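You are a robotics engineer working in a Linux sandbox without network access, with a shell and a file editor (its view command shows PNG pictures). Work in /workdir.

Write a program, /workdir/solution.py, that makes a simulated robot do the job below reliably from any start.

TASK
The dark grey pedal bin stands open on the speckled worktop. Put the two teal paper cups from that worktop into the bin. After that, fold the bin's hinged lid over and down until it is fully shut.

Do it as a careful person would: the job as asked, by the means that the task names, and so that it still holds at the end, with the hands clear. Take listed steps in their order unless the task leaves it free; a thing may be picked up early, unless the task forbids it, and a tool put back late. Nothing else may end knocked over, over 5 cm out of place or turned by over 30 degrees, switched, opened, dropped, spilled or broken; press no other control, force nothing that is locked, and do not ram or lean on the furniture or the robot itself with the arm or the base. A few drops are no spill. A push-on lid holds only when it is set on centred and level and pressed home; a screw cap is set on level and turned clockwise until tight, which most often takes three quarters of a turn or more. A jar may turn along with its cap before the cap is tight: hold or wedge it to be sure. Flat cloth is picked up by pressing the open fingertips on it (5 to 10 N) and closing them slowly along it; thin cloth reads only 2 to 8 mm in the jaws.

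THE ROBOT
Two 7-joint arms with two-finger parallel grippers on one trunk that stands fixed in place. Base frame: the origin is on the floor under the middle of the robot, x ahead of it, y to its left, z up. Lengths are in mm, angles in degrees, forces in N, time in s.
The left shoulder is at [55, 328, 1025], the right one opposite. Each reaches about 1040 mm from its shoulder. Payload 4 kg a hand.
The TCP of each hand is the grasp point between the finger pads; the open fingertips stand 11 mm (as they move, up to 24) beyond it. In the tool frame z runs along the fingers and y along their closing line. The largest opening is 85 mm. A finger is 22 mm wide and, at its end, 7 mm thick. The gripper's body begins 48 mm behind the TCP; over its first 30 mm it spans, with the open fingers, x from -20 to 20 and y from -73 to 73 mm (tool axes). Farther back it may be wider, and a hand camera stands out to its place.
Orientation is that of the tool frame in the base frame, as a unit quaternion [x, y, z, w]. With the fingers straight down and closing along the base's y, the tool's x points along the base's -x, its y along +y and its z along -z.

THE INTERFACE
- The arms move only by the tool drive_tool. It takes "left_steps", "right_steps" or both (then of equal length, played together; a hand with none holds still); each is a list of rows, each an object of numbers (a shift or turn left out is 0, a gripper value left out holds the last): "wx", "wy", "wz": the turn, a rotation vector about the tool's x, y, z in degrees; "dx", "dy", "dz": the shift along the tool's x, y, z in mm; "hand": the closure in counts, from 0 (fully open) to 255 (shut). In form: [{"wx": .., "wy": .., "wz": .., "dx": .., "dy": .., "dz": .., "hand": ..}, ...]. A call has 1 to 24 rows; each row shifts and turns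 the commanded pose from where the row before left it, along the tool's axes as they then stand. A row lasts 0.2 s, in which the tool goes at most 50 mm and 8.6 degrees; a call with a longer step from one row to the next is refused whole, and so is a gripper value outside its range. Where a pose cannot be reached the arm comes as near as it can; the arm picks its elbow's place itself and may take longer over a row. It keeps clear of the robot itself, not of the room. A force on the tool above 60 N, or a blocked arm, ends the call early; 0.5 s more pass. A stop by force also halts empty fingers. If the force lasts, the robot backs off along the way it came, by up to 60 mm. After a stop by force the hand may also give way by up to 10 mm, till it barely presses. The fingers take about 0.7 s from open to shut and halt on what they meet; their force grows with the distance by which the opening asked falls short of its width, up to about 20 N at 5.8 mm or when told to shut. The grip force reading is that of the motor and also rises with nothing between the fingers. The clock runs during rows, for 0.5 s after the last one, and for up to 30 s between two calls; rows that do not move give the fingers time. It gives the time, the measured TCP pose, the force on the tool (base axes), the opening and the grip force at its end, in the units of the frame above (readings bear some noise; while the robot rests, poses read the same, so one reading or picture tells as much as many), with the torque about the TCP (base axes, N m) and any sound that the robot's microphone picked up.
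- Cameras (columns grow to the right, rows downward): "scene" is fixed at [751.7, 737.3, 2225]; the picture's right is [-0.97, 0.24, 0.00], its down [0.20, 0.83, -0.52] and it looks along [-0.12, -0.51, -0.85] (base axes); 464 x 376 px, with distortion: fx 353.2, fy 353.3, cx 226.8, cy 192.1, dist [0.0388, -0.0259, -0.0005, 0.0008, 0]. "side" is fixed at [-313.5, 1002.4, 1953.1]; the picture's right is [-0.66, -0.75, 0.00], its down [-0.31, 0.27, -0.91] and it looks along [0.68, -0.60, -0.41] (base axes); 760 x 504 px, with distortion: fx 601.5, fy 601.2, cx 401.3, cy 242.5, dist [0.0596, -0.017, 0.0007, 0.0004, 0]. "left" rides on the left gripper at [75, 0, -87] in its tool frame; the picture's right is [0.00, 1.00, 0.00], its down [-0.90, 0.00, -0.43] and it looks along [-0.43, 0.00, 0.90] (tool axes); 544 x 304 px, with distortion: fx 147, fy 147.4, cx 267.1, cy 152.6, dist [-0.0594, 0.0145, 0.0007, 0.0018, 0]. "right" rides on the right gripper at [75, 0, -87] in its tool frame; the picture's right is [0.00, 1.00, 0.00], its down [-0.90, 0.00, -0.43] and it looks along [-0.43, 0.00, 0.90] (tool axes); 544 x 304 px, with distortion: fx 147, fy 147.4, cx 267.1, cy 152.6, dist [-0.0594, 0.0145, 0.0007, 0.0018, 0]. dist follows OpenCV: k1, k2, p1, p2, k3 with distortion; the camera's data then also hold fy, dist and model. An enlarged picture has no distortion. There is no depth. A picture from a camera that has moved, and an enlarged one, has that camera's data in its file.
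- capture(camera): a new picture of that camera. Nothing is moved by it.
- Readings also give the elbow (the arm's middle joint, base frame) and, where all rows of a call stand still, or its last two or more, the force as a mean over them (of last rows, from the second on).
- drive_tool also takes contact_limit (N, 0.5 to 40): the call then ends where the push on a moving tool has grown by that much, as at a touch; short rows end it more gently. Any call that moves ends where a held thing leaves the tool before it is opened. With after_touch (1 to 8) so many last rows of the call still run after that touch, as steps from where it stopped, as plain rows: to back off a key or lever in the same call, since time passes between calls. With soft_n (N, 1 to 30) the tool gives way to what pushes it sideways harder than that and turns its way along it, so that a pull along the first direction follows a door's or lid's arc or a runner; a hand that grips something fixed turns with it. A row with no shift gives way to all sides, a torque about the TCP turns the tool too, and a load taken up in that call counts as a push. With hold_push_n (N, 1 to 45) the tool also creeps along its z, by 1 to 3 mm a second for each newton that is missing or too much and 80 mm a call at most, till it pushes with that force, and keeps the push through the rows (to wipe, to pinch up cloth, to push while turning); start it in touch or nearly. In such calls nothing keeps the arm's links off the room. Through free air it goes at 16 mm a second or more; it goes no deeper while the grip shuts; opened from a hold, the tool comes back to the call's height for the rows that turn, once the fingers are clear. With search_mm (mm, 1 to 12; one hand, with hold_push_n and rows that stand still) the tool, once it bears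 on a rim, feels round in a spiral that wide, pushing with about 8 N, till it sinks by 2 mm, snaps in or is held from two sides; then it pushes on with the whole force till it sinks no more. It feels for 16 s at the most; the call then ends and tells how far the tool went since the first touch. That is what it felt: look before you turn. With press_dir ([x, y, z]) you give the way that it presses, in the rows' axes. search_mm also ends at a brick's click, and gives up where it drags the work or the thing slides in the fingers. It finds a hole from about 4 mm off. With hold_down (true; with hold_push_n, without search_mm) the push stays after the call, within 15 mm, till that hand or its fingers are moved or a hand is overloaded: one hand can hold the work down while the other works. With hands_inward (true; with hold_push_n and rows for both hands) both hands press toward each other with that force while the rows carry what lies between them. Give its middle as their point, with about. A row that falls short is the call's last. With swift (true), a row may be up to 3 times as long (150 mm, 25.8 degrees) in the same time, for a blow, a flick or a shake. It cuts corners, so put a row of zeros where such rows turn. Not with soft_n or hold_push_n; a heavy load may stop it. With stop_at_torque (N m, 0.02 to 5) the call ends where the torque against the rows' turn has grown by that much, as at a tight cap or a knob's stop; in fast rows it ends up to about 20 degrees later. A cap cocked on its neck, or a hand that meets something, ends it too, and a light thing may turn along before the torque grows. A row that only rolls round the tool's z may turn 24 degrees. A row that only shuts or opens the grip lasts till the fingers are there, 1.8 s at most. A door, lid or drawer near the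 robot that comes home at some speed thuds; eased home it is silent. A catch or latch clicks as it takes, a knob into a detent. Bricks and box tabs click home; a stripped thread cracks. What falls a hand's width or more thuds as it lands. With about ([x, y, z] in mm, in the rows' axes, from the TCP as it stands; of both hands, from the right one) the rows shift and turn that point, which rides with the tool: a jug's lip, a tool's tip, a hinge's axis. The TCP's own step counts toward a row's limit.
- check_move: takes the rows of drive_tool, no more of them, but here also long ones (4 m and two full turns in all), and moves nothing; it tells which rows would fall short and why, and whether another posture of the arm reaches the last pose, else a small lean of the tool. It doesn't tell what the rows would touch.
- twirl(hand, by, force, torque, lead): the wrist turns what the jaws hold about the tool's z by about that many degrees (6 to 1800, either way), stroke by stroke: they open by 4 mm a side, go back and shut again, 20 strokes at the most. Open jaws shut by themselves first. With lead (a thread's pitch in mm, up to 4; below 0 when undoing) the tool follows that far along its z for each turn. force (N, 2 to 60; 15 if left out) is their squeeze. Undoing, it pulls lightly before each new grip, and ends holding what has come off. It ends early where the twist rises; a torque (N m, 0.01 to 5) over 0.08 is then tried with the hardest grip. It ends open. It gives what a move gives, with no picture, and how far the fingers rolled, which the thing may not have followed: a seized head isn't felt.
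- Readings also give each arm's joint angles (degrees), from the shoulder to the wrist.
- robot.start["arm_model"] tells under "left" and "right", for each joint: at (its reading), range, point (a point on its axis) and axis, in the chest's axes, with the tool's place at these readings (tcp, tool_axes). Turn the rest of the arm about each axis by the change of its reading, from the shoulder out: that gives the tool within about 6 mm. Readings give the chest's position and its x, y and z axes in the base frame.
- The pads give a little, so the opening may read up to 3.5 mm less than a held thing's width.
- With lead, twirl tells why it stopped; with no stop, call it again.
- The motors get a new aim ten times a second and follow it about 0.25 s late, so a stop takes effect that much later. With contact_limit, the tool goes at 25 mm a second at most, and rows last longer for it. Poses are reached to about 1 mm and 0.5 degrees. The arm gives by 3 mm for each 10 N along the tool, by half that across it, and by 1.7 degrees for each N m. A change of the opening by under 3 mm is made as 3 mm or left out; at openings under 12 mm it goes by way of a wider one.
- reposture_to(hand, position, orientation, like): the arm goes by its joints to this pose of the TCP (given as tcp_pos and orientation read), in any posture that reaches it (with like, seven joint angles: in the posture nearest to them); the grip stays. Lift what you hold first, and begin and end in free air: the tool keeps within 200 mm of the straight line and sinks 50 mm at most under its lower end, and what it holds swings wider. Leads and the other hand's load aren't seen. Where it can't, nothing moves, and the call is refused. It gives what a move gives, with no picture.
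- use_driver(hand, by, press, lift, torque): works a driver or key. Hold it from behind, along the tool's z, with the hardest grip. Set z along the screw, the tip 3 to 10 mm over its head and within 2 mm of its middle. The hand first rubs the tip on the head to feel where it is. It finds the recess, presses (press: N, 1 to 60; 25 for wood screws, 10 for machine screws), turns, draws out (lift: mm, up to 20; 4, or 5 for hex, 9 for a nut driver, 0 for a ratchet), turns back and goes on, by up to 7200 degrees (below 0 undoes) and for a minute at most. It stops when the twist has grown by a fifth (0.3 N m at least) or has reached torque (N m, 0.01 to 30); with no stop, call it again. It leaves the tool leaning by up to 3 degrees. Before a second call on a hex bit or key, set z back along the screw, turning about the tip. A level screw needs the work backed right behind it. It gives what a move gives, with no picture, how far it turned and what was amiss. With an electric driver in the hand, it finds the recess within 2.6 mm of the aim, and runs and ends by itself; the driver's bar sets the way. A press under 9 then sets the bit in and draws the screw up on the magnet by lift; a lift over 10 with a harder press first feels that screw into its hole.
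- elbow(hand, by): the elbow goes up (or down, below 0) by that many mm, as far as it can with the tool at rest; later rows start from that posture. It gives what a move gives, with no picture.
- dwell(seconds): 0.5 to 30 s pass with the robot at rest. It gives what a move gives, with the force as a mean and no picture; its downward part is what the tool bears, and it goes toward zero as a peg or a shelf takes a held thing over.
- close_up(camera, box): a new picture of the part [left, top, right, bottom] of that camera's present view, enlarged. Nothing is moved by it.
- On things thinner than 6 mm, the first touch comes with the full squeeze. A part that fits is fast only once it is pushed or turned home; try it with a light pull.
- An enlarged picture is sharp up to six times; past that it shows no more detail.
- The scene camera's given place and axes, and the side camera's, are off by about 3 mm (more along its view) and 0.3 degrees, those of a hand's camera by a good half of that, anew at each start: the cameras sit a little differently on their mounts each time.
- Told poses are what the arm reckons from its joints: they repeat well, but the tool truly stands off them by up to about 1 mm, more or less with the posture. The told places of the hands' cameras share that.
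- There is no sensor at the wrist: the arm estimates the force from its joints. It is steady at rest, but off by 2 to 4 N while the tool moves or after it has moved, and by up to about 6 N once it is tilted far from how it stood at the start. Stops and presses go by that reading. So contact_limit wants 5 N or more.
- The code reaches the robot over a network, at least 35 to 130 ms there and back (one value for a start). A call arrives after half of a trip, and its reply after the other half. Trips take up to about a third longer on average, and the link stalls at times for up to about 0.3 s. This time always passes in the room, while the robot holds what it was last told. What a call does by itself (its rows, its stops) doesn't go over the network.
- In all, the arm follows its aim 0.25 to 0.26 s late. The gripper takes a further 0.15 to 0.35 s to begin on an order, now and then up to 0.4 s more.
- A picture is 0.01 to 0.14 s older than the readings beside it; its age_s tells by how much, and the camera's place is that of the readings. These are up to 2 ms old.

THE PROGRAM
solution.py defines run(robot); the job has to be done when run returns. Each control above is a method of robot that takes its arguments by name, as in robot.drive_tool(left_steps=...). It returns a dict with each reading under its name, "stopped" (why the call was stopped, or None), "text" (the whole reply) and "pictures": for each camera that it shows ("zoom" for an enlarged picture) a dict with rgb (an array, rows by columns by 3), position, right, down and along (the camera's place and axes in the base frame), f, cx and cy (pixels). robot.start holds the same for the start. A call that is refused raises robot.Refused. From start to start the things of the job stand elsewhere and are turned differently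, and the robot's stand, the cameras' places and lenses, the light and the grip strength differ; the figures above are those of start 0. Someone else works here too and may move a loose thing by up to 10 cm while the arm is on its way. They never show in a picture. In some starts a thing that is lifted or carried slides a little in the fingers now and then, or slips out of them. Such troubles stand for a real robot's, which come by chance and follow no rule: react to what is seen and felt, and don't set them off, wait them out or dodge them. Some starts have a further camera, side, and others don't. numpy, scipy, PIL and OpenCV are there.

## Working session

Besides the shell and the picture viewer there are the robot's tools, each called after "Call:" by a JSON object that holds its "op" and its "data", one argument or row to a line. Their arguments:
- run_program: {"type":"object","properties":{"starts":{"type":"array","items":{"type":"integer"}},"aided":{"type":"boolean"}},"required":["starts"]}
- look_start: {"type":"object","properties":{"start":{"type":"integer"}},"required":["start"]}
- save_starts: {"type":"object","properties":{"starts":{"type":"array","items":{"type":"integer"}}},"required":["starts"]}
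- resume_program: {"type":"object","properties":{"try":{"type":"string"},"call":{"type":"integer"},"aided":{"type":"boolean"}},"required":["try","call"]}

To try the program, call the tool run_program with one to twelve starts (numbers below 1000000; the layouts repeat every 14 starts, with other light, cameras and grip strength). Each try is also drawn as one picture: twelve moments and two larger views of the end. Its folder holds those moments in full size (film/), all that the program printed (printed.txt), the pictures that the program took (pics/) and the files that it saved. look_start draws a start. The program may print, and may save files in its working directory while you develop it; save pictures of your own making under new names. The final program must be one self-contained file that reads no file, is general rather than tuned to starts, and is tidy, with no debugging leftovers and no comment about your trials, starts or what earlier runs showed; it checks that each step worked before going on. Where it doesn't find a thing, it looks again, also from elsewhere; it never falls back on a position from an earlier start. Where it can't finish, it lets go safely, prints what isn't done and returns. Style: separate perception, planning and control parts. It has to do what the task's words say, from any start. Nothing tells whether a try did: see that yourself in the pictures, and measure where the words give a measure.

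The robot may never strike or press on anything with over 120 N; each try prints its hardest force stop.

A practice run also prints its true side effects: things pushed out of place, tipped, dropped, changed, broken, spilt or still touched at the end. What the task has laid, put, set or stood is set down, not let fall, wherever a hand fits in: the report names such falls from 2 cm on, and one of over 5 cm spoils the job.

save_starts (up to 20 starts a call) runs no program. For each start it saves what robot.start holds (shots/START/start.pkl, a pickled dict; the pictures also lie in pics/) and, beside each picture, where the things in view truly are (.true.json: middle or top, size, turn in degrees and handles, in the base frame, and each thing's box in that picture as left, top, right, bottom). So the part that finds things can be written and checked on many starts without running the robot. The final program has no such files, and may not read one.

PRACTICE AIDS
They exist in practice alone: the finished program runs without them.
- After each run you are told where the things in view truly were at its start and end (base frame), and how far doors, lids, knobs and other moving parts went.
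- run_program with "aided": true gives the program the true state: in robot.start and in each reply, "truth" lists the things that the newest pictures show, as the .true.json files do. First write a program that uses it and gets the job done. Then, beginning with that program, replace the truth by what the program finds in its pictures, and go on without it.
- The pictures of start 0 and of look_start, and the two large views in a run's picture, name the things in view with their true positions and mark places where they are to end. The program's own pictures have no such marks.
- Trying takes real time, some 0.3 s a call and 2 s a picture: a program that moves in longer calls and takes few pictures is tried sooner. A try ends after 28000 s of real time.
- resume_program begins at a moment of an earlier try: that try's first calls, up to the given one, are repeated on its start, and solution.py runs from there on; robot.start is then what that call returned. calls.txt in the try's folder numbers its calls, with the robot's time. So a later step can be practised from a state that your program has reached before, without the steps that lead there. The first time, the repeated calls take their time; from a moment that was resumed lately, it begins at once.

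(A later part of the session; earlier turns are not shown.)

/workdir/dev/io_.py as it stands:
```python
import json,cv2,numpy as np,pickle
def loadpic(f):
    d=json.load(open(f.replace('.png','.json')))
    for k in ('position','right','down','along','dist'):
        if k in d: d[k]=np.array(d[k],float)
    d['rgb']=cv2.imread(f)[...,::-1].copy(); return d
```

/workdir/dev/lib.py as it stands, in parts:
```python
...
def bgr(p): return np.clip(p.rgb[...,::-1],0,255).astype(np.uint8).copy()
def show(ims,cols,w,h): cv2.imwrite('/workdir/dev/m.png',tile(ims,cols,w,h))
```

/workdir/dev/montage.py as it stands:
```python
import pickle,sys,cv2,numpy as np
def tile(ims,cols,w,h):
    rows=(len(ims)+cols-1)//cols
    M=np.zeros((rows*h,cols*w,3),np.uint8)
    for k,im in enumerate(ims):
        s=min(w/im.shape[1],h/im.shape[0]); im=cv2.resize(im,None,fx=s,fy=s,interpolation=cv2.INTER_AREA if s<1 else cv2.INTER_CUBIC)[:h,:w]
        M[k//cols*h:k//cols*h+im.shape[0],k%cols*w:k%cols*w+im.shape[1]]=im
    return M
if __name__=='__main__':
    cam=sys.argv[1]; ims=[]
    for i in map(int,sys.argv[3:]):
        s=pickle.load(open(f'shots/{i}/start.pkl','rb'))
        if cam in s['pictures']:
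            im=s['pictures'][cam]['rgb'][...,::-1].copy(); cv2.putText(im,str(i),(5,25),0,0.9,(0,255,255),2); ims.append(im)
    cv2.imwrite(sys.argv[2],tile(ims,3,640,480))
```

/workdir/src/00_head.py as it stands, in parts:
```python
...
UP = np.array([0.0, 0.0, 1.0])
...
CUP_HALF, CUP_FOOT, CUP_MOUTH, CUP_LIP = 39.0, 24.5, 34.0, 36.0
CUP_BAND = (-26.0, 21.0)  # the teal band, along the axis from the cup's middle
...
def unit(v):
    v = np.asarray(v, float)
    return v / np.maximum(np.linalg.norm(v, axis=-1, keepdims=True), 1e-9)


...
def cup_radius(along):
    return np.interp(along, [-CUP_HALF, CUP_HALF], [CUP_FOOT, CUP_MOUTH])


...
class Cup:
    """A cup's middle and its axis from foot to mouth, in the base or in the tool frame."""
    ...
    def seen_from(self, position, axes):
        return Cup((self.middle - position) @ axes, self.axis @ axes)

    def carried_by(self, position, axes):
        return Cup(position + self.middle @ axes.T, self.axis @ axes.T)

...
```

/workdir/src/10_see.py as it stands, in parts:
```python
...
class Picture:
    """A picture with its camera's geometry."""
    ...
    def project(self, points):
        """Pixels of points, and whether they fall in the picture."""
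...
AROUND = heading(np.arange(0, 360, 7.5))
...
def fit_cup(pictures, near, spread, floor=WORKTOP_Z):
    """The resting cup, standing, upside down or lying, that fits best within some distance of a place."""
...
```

View /workdir/dev/m.png

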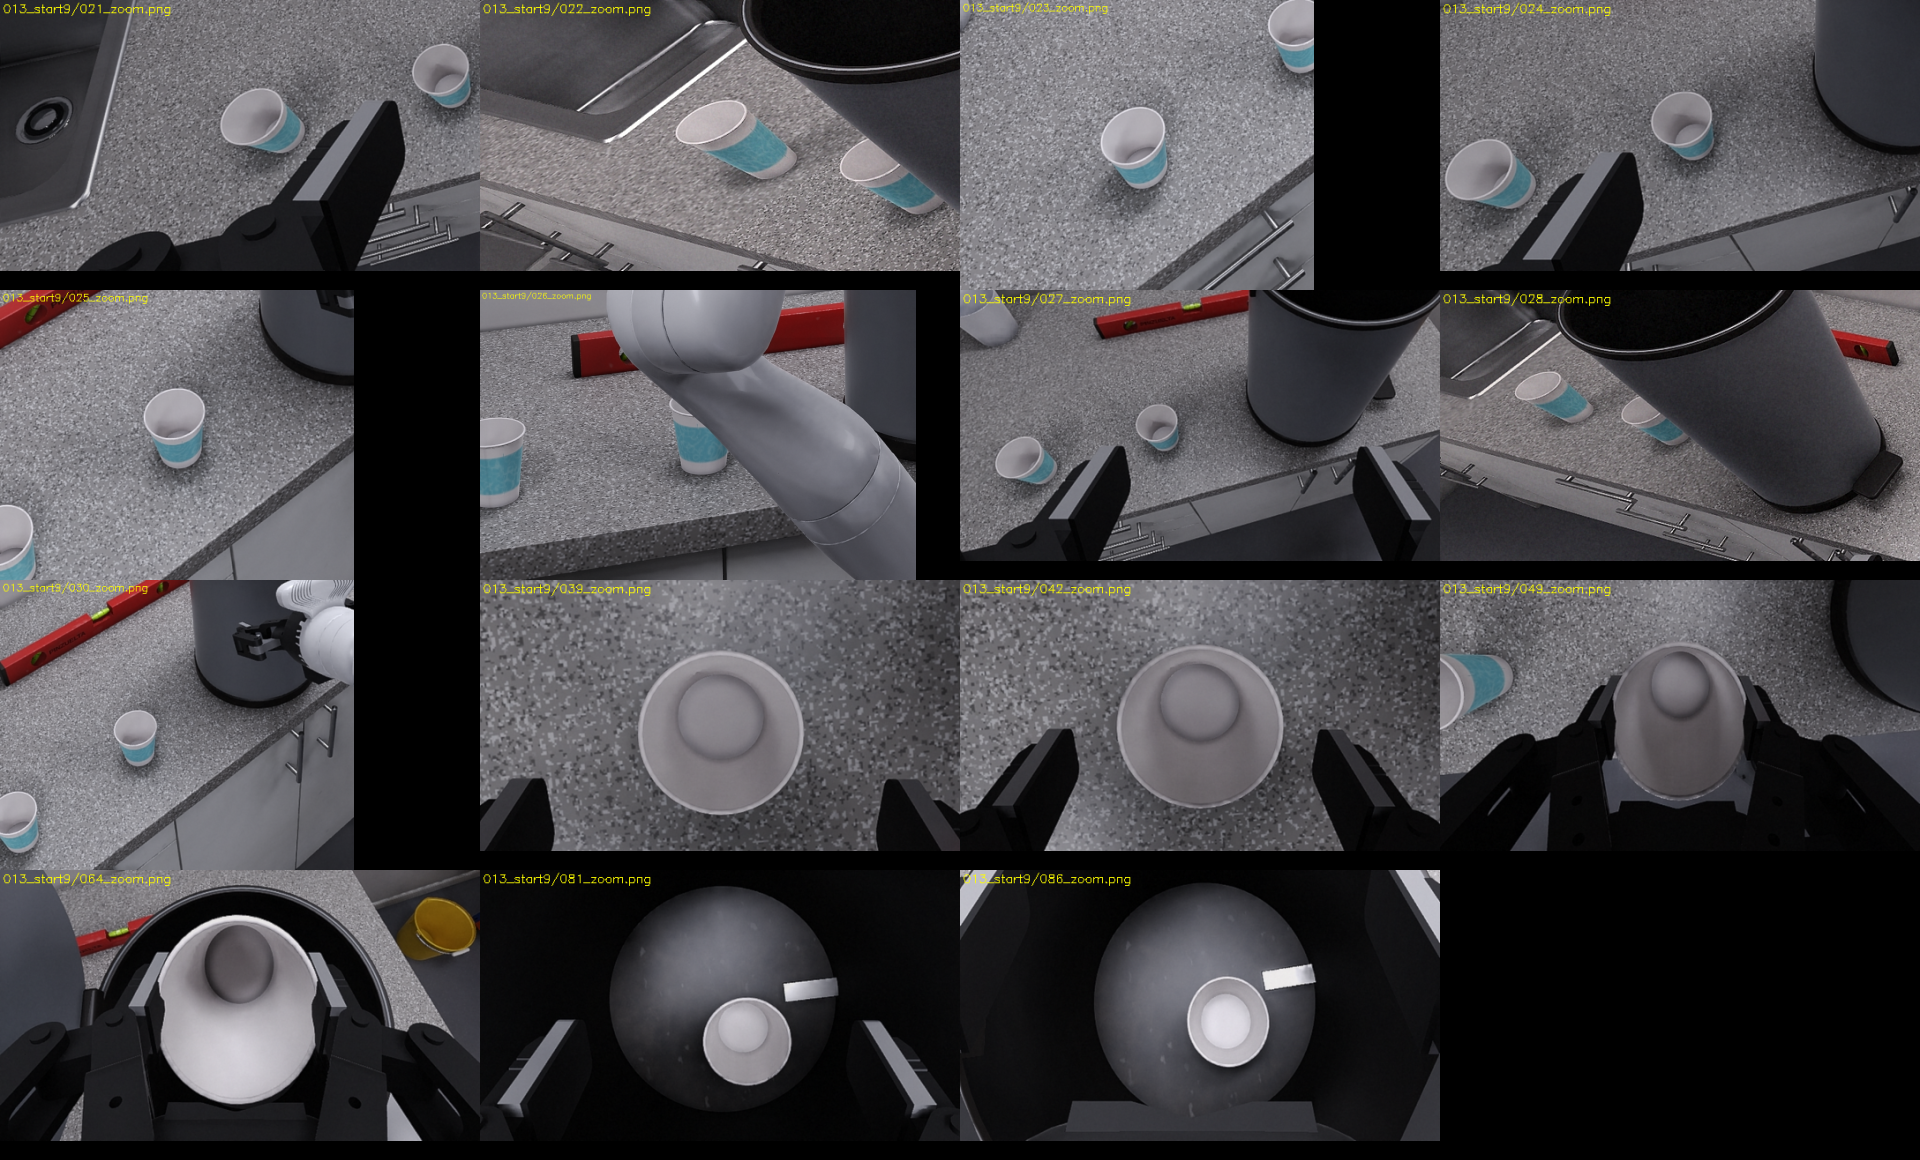

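```bash
cd /workdir/dev && cat >> lib.py <<'E'
def pic(run,n,cam='left'):
    f=glob.glob(f'/workdir/runs/{run}/pics/{n:03d}_*.png')[0]; k=f.split('_')[-1][:-4]
    return Picture(loadpic(f),cam if k=='zoom' else k)
def cup_rings(c):
    f=unit(np.cross(c.axis,[.6,.8,.01])); rad=AROUND[:,:1]*f+AROUND[:,1:2]*np.cross(c.axis,f)
    return [c.middle+s*c.axis+r*rad for s,r in ((CUP_HALF-1.5,CUP_LIP),(-CUP_HALF,CUP_FOOT),(CUP_BAND[0],cup_radius(CUP_BAND[0])),(CUP_BAND[1],cup_radius(CUP_BAND[1])))]
def overlay(p,sets,k=2,crop=None,gamma=0.7):
    im=cv2.resize((255*(bgr(p)/255)**gamma).astype(np.uint8),None,fx=k,fy=k,interpolation=cv2.INTER_CUBIC)
    for pts,c in zip(sets,itertools.cycle([(0,0,255),(255,0,0),(0,255,0),(0,255,255)])):
        for u in (p.project(pts)[0]+0.5)*k-0.5: cv2.circle(im,tuple(np.round(u).astype(int).tolist()),1,c,-1)
    if crop:
        c=(p.project(sets[2].mean(0))[0]*k).astype(int); x,y=np.maximum(c-crop,0); im=im[y:y+2*crop,x:x+2*crop]
    return im
def tool_of(p):
    A=p.axes@np.array([[0,1,0],[-.902,0,-.431],[-.431,0,.902]]); return p.position-A@[75,0,-87],A
E
cat > t_s.py <<'E'
from lib import *
R='013_start9'; c=Cup(np.array([653,433,949.]),UP); o=[]
for n in (25,24,39,42):
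    p=pic(R,n); f,s=fit_cup([p],c.middle,16); print(n,f,s); o.append(overlay(p,cup_rings(f),6 if n<30 else 2,260))
A=tool_of(p)[1]; load=Cup(UP*-29,UP).seen_from(np.zeros(3),A)
for n in (49,64):
    p=pic(R,n); o.append(overlay(p,cup_rings(load.carried_by(*tool_of(p))),2,260))
show(o,3,520,520)
E
python3 t_s.py
```

```text
25 Cup(middle=array([651.8, 436. , 949. ]), axis=array([0., 0., 1.])) 1.2747840580241085
24 Cup(middle=array([658.4, 433.4, 949. ]), axis=array([0., 0., 1.])) 1.116431685575995
39 Cup(middle=array([655.6, 433.4, 949. ]), axis=array([0., 0., 1.])) 0.7067041873931885
42 Cup(middle=array([655.4, 433.4, 949. ]), axis=array([0., 0., 1.])) 0.6347586154937744
```

View /workdir/dev/m.png

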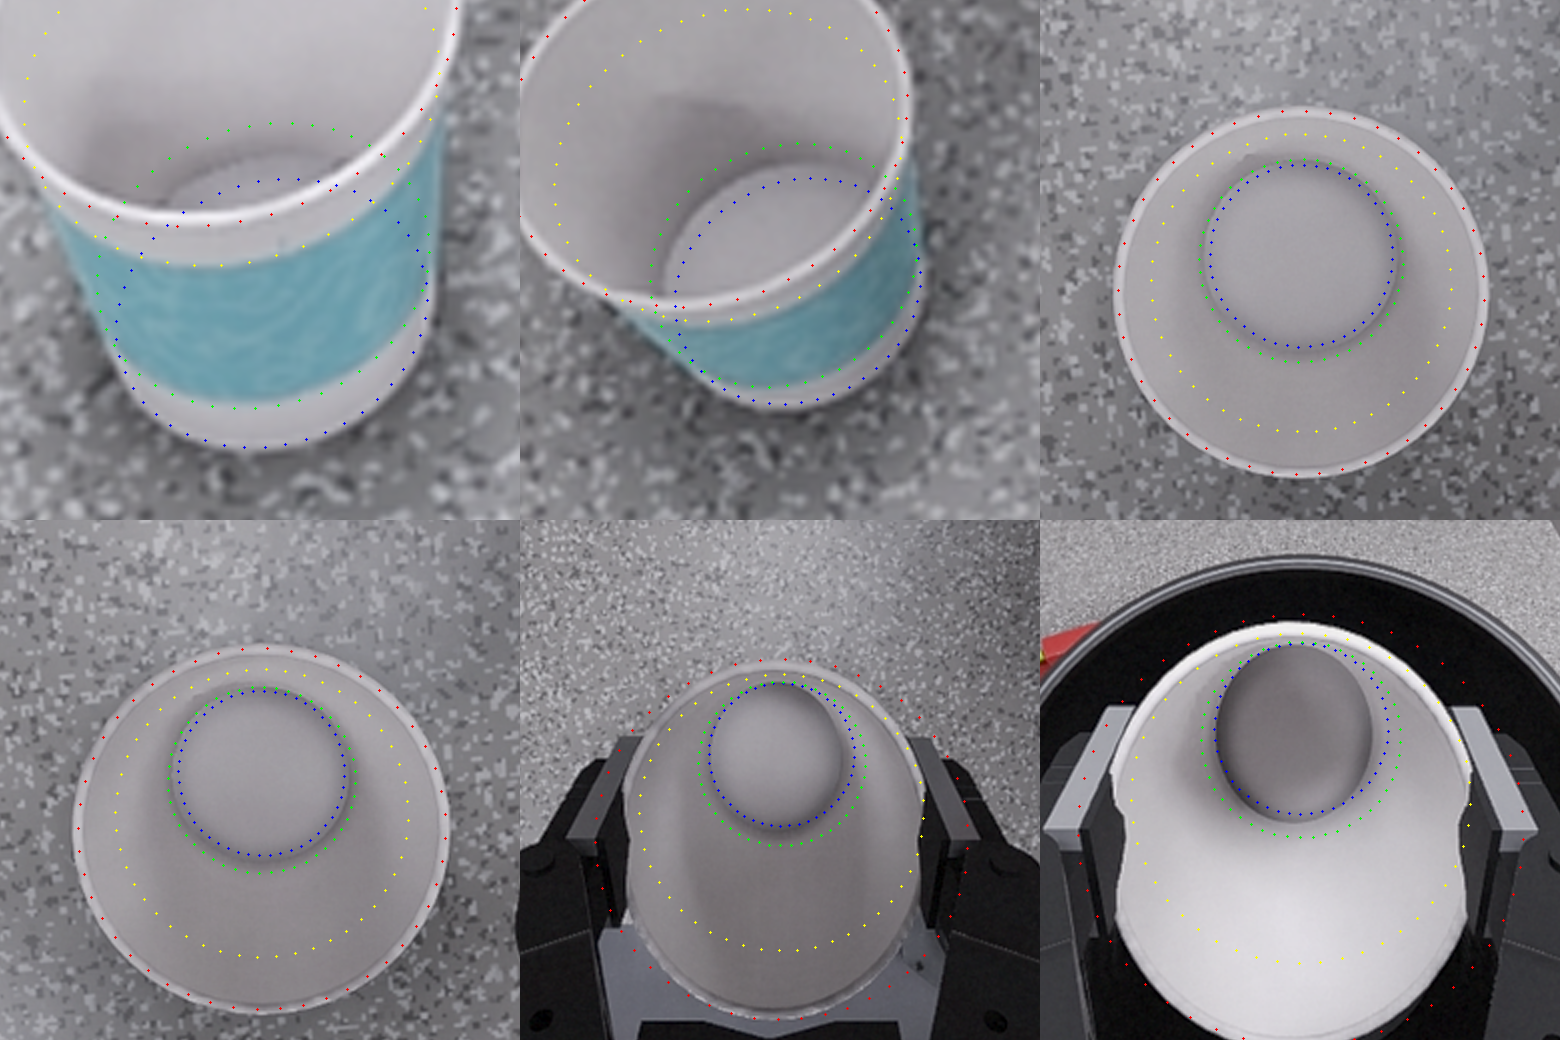

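```bash
cd /workdir; wc -l src/*.py dev/*.py; cat src/00_head.py src/10_see.py
```

```text
   132 src/00_head.py
   281 src/10_see.py
   106 src/12_see.py
   363 src/20_plan.py
   265 src/22_plan.py
   121 src/30_control.py
   251 src/40_job.py
  1519 dev/all.py
    51 dev/base.py
    29 dev/e1.py
    29 dev/e2.py
    52 dev/e3.py
    22 dev/e4.py
    24 dev/e5.py
    22 dev/grid.py
    11 dev/grid2.py
    22 dev/grid3.py
     6 dev/io_.py
    23 dev/kin.py
    38 dev/lib.py
    15 dev/montage.py
     9 dev/t_bin.py
     8 dev/t_cup.py
     9 dev/t_fold.py
    16 dev/t_low.py
     8 dev/t_s.py
     7 dev/tile.py
    17 dev/top.py
    33 dev/trace.py
     5 dev/v.py
  3494 total
"""Put two paper cups into a pedal bin, then fold its lid shut.

Lengths are in mm, angles in degrees, places in the robot's base frame.
The file has four parts: shapes, perception, planning, and control with the job itself.
"""
import itertools
from dataclasses import dataclass, field, replace

import cv2
import numpy as np
from scipy import ndimage
from scipy.spatial.transform import Rotation

# ======================================================================================
# Shapes: what the things of the job measure, and small geometric helpers
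# ======================================================================================

UP = np.array([0.0, 0.0, 1.0])
HANDS = ("left", "right")

WORKTOP_Z = 910.0
BIN_FLOOR_Z = WORKTOP_Z + 24.0
BIN_RIM_Z = WORKTOP_Z + 345.0
BIN_INNER, BIN_OUTER = 115.0, 125.0
HINGE_Z = BIN_RIM_Z + 4.0
LID_RADIUS, LID_OPEN, LID_UNDERSIDE = 123.5, 94.0, -1.0
LID_DOME = ([0.0, 50.0, 85.0, 112.0, LID_RADIUS], [38.0, 35.0, 29.0, 18.0, 9.0])  # radius, height
TAB_END, TAB_HALF_WIDTH = 270.0, 36.0
CUP_HALF, CUP_FOOT, CUP_MOUTH, CUP_LIP = 39.0, 24.5, 34.0, 36.0
CUP_BAND = (-26.0, 21.0)  # the teal band, along the axis from the cup's middle
CUP_LEAN = np.degrees(np.arctan2(CUP_LIP - CUP_FOOT, 2 * CUP_HALF))  # of one on its side


def unit(v):
    v = np.asarray(v, float)
    return v / np.maximum(np.linalg.norm(v, axis=-1, keepdims=True), 1e-9)


def dot(a, b):
    return np.einsum("...i,...i->...", a, b)


def heading(azimuth):
    """The level unit vector(s) of an azimuth."""
    a = np.radians(azimuth)
    return np.stack([np.cos(a), np.sin(a), np.zeros_like(a)], -1)


def azimuth_of(v):
    return np.degrees(np.arctan2(v[..., 1], v[..., 0]))


def angle_between(a, b):
    return np.degrees(np.arccos(np.clip(dot(unit(a), unit(b)), -1, 1)))


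def turn(axis, angle):
    return Rotation.from_rotvec(unit(axis) * angle, degrees=True).as_matrix()


def at_height(xy, z):
    xy = np.asarray(xy, float)[..., :2]
    return np.concatenate([xy, np.full_like(xy[..., :1], z)], -1)


def tool_frame(along, closing):
    """Tool axes as columns, from the fingers' direction and roughly their closing line."""
    z = unit(along)
    x = unit(np.cross(closing, z))
    return np.stack([x, np.cross(z, x), z], -1)


def leaning_tool(azimuth, lean, camera_ahead=True):
    """Fingers down and leaning toward an azimuth, with a level closing line."""
    along = heading(azimuth) * np.sin(np.radians(lean)) - UP * np.cos(np.radians(lean))
    return tool_frame(along, heading(azimuth + (-90 if camera_ahead else 90)))


def cup_radius(along):
    return np.interp(along, [-CUP_HALF, CUP_HALF], [CUP_FOOT, CUP_MOUTH])


def cup_drop(axis_z):
    """How far a cup's lowest point lies under its middle, from its axis' upward part."""
    level = np.sqrt(np.maximum(1 - axis_z ** 2, 1e-6))
    return np.maximum(CUP_HALF * axis_z + CUP_FOOT * level, -CUP_HALF * axis_z + CUP_LIP * level)


@dataclass
class Cup:
    """A cup's middle and its axis from foot to mouth, in the base or in the tool frame."""
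    middle: np.ndarray
    axis: np.ndarray

    def seen_from(self, position, axes):
        return Cup((self.middle - position) @ axes, self.axis @ axes)

    def carried_by(self, position, axes):
        return Cup(position + self.middle @ axes.T, self.axis @ axes.T)

    @property
    def lying(self):
        return abs(self.axis[2]) < 0.7


@dataclass
class Bin:
    """The bin's place, the azimuth from its middle to the hinge, and the lid's angle."""
    xy: np.ndarray
    hinge: float
    lid: float = LID_OPEN

    @property
    def mouth(self):
        return at_height(self.xy, BIN_RIM_Z)

    @property
    def pivot(self):
        return at_height(self.xy, HINGE_Z) + BIN_OUTER * heading(self.hinge)

    def lid_axes(self, angle=None):
        """The lid's directions: from hinge to tab, along the hinge, and out of its dome."""
        a = np.radians(self.lid if angle is None else angle)[..., None]
        back = heading(self.hinge)
        return UP * np.sin(a) - back * np.cos(a), heading(self.hinge + 90), UP * np.cos(a) + back * np.sin(a)

    def lid_point(self, out, across, up, angle=None):
        a, b, c = self.lid_axes(angle)
        out, across, up = (np.asarray(v, float)[..., None] for v in (out, across, up))
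        return self.pivot + out * a + across * b + up * c


# ======================================================================================
# Perception: known shapes fitted to calibrated pictures
# ======================================================================================


class Picture:
    """A picture with its camera's geometry."""

    def __init__(self, data, camera):
        self.camera = camera
        self.rgb = np.asarray(data["rgb"], np.float32)
        self.height, self.width = self.rgb.shape[:2]
        self.position = np.array(data["position"], float)
        self.axes = np.array([data["right"], data["down"], data["along"]], float).T
        self.focal = np.array([data["f"], data.get("fy") or data["f"]], float)
        self.centre = np.array([data["cx"], data["cy"]], float)
        self.dist = np.array(data["dist"] if data.get("dist") is not None else np.zeros(5), float)
        grey = self.rgb.mean(-1)
        self.planes = {("grey", 0): grey / np.percentile(grey, 80)}

    def plane(self, name, blur=0.0):
        """A measure of each pixel, blurred over so many pixels."""
        blur = round(2 ** (round(2 * np.log2(blur)) / 2), 2) if blur > 0.3 else 0
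        if (name, 0) not in self.planes:
            self.planes[name, 0] = getattr(self, name)().astype(np.float32)
        if (name, blur) not in self.planes:
            self.planes[name, blur] = cv2.GaussianBlur(self.planes[name, 0], (0, 0), blur)
        return self.planes[name, blur]

    def teal(self):
        """How teal each pixel is, from 0 to 1, once the colour cast is taken out."""
        level = self.rgb.mean(-1)
        cast = np.median((self.rgb / (level[..., None] + 1))[self.plane("grey") > 0.5], 0)
        red, green, blue = np.moveaxis(self.rgb / cast, -1, 0)
        return np.clip(((np.minimum(green, blue) - red - 0.5 * np.abs(blue - green)) / (level + 15) - 0.04) / 0.3, 0, 1)

    def speckle(self):
        """One where the picture shows fine light grain without direction, as the worktop has, else zero."""
        down, right = np.gradient(np.log(self.plane("grey", 1.0) + 0.1))
        a, b, c = (cv2.GaussianBlur(v, (0, 0), 3.0) for v in (down * down, right * right, down * right))
        spread = np.hypot(a - b, 2 * c)
        weak, strong = np.sqrt(np.maximum(a + b - spread, 0)), np.sqrt(a + b + spread)
        grain = (strong < 2.2 * weak) & (self.plane("grey", 2.0) > 0.45)
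        usual = np.percentile(weak[grain], 75) if grain.any() else np.inf
        return cv2.medianBlur((grain & (weak > 0.42 * usual) & (strong < 3 * usual)).astype(np.uint8), 9)

    def sample(self, name, pixels, blur=0.0):
        return ndimage.map_coordinates(self.plane(name, blur), [pixels[..., 1], pixels[..., 0]], order=1, mode="nearest")

    def scale(self, point):
        """Pixels to a millimetre at a point."""
        return self.focal[0] / max((point - self.position) @ self.axes[:, 2], 60)

    def project(self, points):
        """Pixels of points, and whether they fall in the picture."""
        local = (points - self.position) @ self.axes
        depth = np.maximum(local[..., 2], 1e-3)
        x, y = np.clip(local[..., 0] / depth, -3, 3), np.clip(local[..., 1] / depth, -3, 3)
        k1, k2, p1, p2, k3 = self.dist
        r2 = x * x + y * y
        gain = 1 + r2 * (k1 + r2 * (k2 + r2 * k3))
        bent = [x * gain + 2 * p1 * x * y + p2 * (r2 + 2 * x * x), y * gain + p1 * (r2 + 2 * y * y) + 2 * p2 * x * y]
        pixels = np.stack(bent, -1) * self.focal + self.centre
        size = np.array([self.width, self.height])
        widest = 1.5 * ((np.maximum(self.centre, size - self.centre) / self.focal) ** 2).sum()
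        return pixels, (local[..., 2] > 20) & (r2 < widest) & ((pixels >= 1) & (pixels <= size - 2)).all(-1)

    def on_level(self, pixel, z):
        """The point at height z that a pixel shows, or None."""
        matrix = np.array([[self.focal[0], 0, self.centre[0]], [0, self.focal[1], self.centre[1]], [0, 0, 1]])
        ray = self.axes @ [*cv2.undistortPoints(np.array([[pixel]], float), matrix, self.dist)[0, 0], 1]
        return self.position + ray * (z - self.position[2]) / ray[2] if ray[2] < -0.05 and self.position[2] > z else None

    def box_round(self, point, radius):
        """The part of the picture that shows a ball round a point, or None."""
        directions = unit([d for d in itertools.product((-1, 0, 1), repeat=3) if any(d)])
        if not self.project(point)[1]:
            return None
        pixels = self.project(point + radius * directions)[0]
        low, high = np.maximum(pixels.min(0), 0), np.minimum(pixels.max(0), [self.width, self.height])
        return [int(v) for v in (*low, *np.ceil(high))] if (high - low).min() > 8 else None



    def outline(self, loops):
        """Along the outline of stacked closed loops: pixels, outward normals, spacing, and presence in the picture."""
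        pixels, inside = self.project(loops)
        first = pixels[..., 0, :, :]
        normals = (np.roll(first, -1, -2) - np.roll(first, 1, -2))[..., ::-1] * [0.5, -0.5]
        normals *= np.sign(dot(normals, first).sum(-1))[..., None, None]
        outermost = np.argmax(dot(pixels, normals[..., None, :, :]), -2)[..., None, :, None]
        pixels = np.take_along_axis(pixels, outermost, -3)[..., 0, :, :]
        return pixels, unit(normals), np.linalg.norm(normals, axis=-1), inside[..., 0, :]

    def step(self, name, pixels, normals, reach):
        """A measure just inside and just outside an outline."""
        return (self.sample(name, pixels + side * reach * normals, 0.6 * reach) for side in (-1, 1))


def climb(score, start, steps, rounds):
    """The best parameters near a start by pattern search; score takes them in rows."""
    best, steps = np.array(start, float), np.array(steps, float)
    moves = np.array(sorted(itertools.product((-1, 0, 1), repeat=len(best)), key=np.count_nonzero))[:60]
    for _ in range(8 * rounds):
        values = score(best + moves * steps)
        pick = np.argmax(values)
        best += moves[pick] * steps
        if pick == 0:
            steps, rounds = steps / 2, rounds - 1
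            if not rounds:
                break
    return best, values[pick]


def peaks(values, places, spacing, count):
    """The places of the highest values, no two of them nearer than a spacing."""
    values, found = np.array(values, float), []
    while len(found) < count and values.max() > -np.inf:
        found.append(places[np.argmax(values)])
        values[np.linalg.norm(places - found[-1], axis=-1) < spacing] = -np.inf
    return found


def level_grid(xs, ys, z):
    return np.stack([*np.meshgrid(xs, ys, indexing="ij"), np.full((len(xs), len(ys)), z)], -1)


AROUND = heading(np.arange(0, 360, 7.5))


def behind_lid(points, eye, bin_):
    """Whether the lid hides points from an eye."""
    out, across, up = (v[..., None, :] for v in bin_.lid_axes())
    middle = bin_.pivot[..., None, :] + LID_RADIUS * out
    near, far = dot(eye - middle, up), dot(points - middle, up)
    crossing = eye + (points - eye) * (near / np.where(near * far < 0, near - far, 1))[..., None]
    return (near * far < 0) & (np.linalg.norm(crossing - middle, axis=-1) < LID_RADIUS + 4)


def bin_evidence(picture, bin_, reach):
    """How well a picture shows a bin's mouth, foot and lid, each from 0 to 1. The bin may be a stack."""
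    reach = max(reach * picture.scale(bin_.mouth.reshape(-1, 3)[0]), 0.9)
    mouth = bin_.mouth[..., None, :] + BIN_INNER * AROUND + UP
    pixels, normals, _, seen = picture.outline(mouth[..., None, :, :])
    inner, outer = picture.step("grey", pixels, normals, reach)
    seen &= ~behind_lid(mouth, picture.position, bin_) & (AROUND @ heading(bin_.hinge)[..., None] < 0.94)[..., 0]
    dark = np.exp(-(inner / 0.3) ** 2)
    parts = [seen * dark * np.tanh((outer - inner) / 0.3)]

    foot = at_height(bin_.xy, WORKTOP_Z + 4)[..., None, :] + BIN_OUTER * AROUND
    pixels, normals, _, seen = picture.outline(foot[..., None, :, :])
    inner, outer = picture.step("grey", pixels, normals, reach)
    seen &= (dot(unit(picture.position - foot), AROUND) > 0.08) & ~behind_lid(foot, picture.position, bin_)
    parts.append(seen * np.tanh((outer - inner) / 0.6))

    out, across, up = (v[..., None, None, :] for v in bin_.lid_axes())
    radii, heights = np.array([[LID_RADIUS, *LID_DOME[0][:0:-1]], [LID_UNDERSIDE, *LID_DOME[1][:0:-1]]])[..., None, None]
    rings = bin_.pivot[..., None, None, :] + LID_RADIUS * out + heights * up + radii * (AROUND[:, :1] * out + AROUND[:, 1:2] * across)
    pixels, normals, _, seen = picture.outline(rings)
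    inner, outer = picture.step("grey", pixels, normals, reach)
    parts.append(seen * (AROUND[:, 0] > -0.9) * np.tanh(np.abs(outer - inner) / (0.15 * (outer + inner) + 0.03)))
    return np.stack([part.mean(-1) for part in parts], -1)


def bin_score(pictures, rows, lid, reach):
    """The fit to the pictures of bins given as rows of x, y and the hinge's azimuth; hand cameras count most."""
    bins = Bin(rows[:, :2], rows[:, 2], lid)
    weights = [(1.0 if picture.camera in HANDS else 0.15 if reach < 4 else 0.6) for picture in pictures]
    return sum(w * bin_evidence(picture, bins, reach) @ [1.0, 0.5, 0.4] for w, picture in zip(weights, pictures))


def refine_bin(pictures, bin_):
    """The bin near a guess that fits the pictures best, and its score."""
    row = [*bin_.xy, bin_.hinge]
    for reach, steps, rounds in ((8, (6, 6, 3), 2), (4, (3, 3, 1.5), 2), (2, (1.2, 1.2, 0.6), 3)):
        row, score = climb(lambda rows: bin_score(pictures, rows, bin_.lid, reach), row, steps, rounds)
    return Bin(row[:2], row[2], bin_.lid), score


def find_bin(pictures):
    """The open bin, found by its black mouth, or None."""
    places = level_grid(np.arange(380, 1150, 12), np.arange(-950, 950, 12), BIN_RIM_Z).reshape(-1, 3)
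    votes = 0
    for picture in pictures:
        (near, seen), (far, _) = (picture.project(places[:, None] + radius * AROUND[::2]) for radius in (102, 140))
        inner, outer = picture.sample("grey", near, 0.7), picture.sample("grey", far, 0.7)
        votes = votes + (seen * np.exp(-(inner / 0.12) ** 2) * np.clip((outer - inner) / 0.2, 0, 1)).mean(-1)
    fits = []
    for place in peaks(votes, places[:, :2], 60, 3):
        rows = np.array([[*place, hinge] for hinge in range(-180, 180, 4)])
        hinges = peaks(bin_score(pictures, rows, LID_OPEN, 8), rows[:, 2:], 15, 2)
        fits += [refine_bin(pictures, Bin(place, hinge[0])) for hinge in hinges]
    best = max(fits, key=lambda fit: fit[1])[0]
    return best if max(bin_evidence(picture, best, 4)[0] for picture in pictures) > 0.2 else None


def hidden_by_bin(points, eye, bin_):
    """Whether the bin or its lid hides points outside it from an eye."""
    toward = eye - points
    below_rim = np.clip((BIN_RIM_Z - points[..., 2]) / np.maximum(toward[..., 2], 1e-6), 0, 1)
    offset, toward = points[..., :2] - bin_.xy, toward[..., :2]
    nearest = offset + np.clip(-dot(offset, toward) / dot(toward, toward), 0, below_rim)[..., None] * toward
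    return (np.linalg.norm(nearest, axis=-1) < BIN_OUTER + 6) | behind_lid(points[None], eye, bin_)[0]


def cup_evidence(picture, cup, reach):
    """How well a picture shows a cup's teal band and its white ends, each up to about 1. The cup may be a stack."""
    scale = picture.scale(cup.middle.reshape(-1, 3)[0])
    reach = max(reach * scale, 0.9)
    middle, axis = cup.middle[..., None, :], cup.axis[..., None, :]
    height = dot(picture.position - middle, axis)
    front = picture.position - middle - height[..., None] * axis
    taper = (CUP_MOUTH - CUP_FOOT) / (2 * CUP_HALF)
    facing = (cup_radius(0) + taper * height) / (np.linalg.norm(front, axis=-1) + 1e-6)

    def wall(along, radius, angle):
        radial = np.cos(angle)[..., None] * unit(front) + np.sin(angle)[..., None] * np.cross(axis, unit(front))
        return (middle + np.asarray(along)[..., None] * axis + np.asarray(radius)[..., None] * radial)[..., None, :, :]

    corners, places = [0, 18, 25, 43, 50], np.arange(50)
    along = np.interp(places, corners, np.array(CUP_BAND)[[0, 0, 1, 1, 0]])
    angle = np.interp(places, corners, [-1, 1, 1, -1, -1]) * np.arccos(np.clip(facing, -1, 1))
    pixels, normals, spacing, seen = picture.outline(wall(along, cup_radius(along), angle))
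    inner, outer = picture.step("teal", pixels, normals, reach)
    parts = [(seen * (facing < 1) * spacing * (inner - outer)).sum(-1) / (200 * scale)]

    angle = np.radians(azimuth_of(AROUND))
    for along, radius in ((CUP_HALF - 1.5, CUP_LIP), (-CUP_HALF, CUP_FOOT)):
        pixels, normals, _, seen = picture.outline(wall(along, radius, angle))
        inner, outer = picture.step("grey", pixels, normals, reach)
        seen &= (np.cos(angle) > facing) | ((height - along) * along > 0)
        parts.append((seen * np.tanh((inner - outer) / (0.1 * (inner + outer) + 0.02))).mean(-1))
    return np.stack(parts, -1)


def cup_score(pictures, cup, reach):
    """The fit of cups to the pictures; the nearer a camera, the more it counts."""
    place = cup.middle.reshape(-1, 3)[0]
    weights = np.array([np.linalg.norm(picture.position - place) ** (-1.0 if reach > 4 else -2.0) for picture in pictures])
    return sum(w * cup_evidence(picture, cup, reach) @ [1.0, 0.8, 0.25] for w, picture in zip(weights / weights.sum(), pictures))


def resting_cups(rows, rise, floor):
    """Cups at rest from rows of x, y and azimuth, with their axis risen by an angle."""
    axis = heading(rows[..., -1]) * np.cos(np.radians(rise)) + UP * np.sin(np.radians(rise))
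    return Cup(at_height(rows, floor + cup_drop(axis.ravel()[2])), axis)


def fit_cup(pictures, near, spread, floor=WORKTOP_Z):
    """The resting cup, standing, upside down or lying, that fits best within some distance of a place."""
    steps = np.arange(-spread, spread + 1, 8.0)
    places = level_grid(near[0] + steps, near[1] + steps, 0).reshape(-1, 3)
    fits = []
    for rise, azimuths in ((90, [0]), (-90, [0]), (CUP_LEAN, range(0, 360, 30))):
        rows = np.concatenate([places + [0, 0, azimuth] for azimuth in azimuths])
        values = cup_score(pictures, resting_cups(rows, rise, floor), 8)
        for row in peaks(values, rows, 25, 3):
            for reach, step in ((5, 4.0), (2.5, 2.0), (1.5, 0.8)):
                row, _ = climb(lambda rows: cup_score(pictures, resting_cups(rows, rise, floor), reach),
                               row[:2 + (abs(rise) < 90)], [step, step, 2 * step][:2 + (abs(rise) < 90)], 2)
            cup = resting_cups(row, rise, floor)
            fits.append((cup, cup_score(pictures, cup, 2.5)))
    return max(fits, key=lambda fit: fit[1])


def teal_places(picture, floor=WORKTOP_Z):
    """Where cups would stand that made the teal spots of a picture, with each spot's area in square mm."""
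    count, _, stats, middles = cv2.connectedComponentsWithStats((picture.plane("teal", 0.7) > 0.3).astype(np.uint8))
    for k in range(1, count):
        place = picture.on_level(middles[k], floor + CUP_HALF - 4)
        if place is not None and 250 < place[0] < 1300 and abs(place[1]) < 1200:
            area = stats[k, cv2.CC_STAT_AREA] / picture.scale(place) ** 2
            place = place + 22 * heading(azimuth_of(place - picture.position))
            if stats[k, cv2.CC_STAT_AREA] >= 3 and 60 < area < 12000:
                yield place, area


def is_teal_cup(pictures, cup):
    """Whether some picture shows a fitted cup's band and some its lip."""
    band, lip, _ = np.max([cup_evidence(picture, cup, 2.5) for picture in pictures], 0)
    return band > 0.1 and lip > 0.15
```

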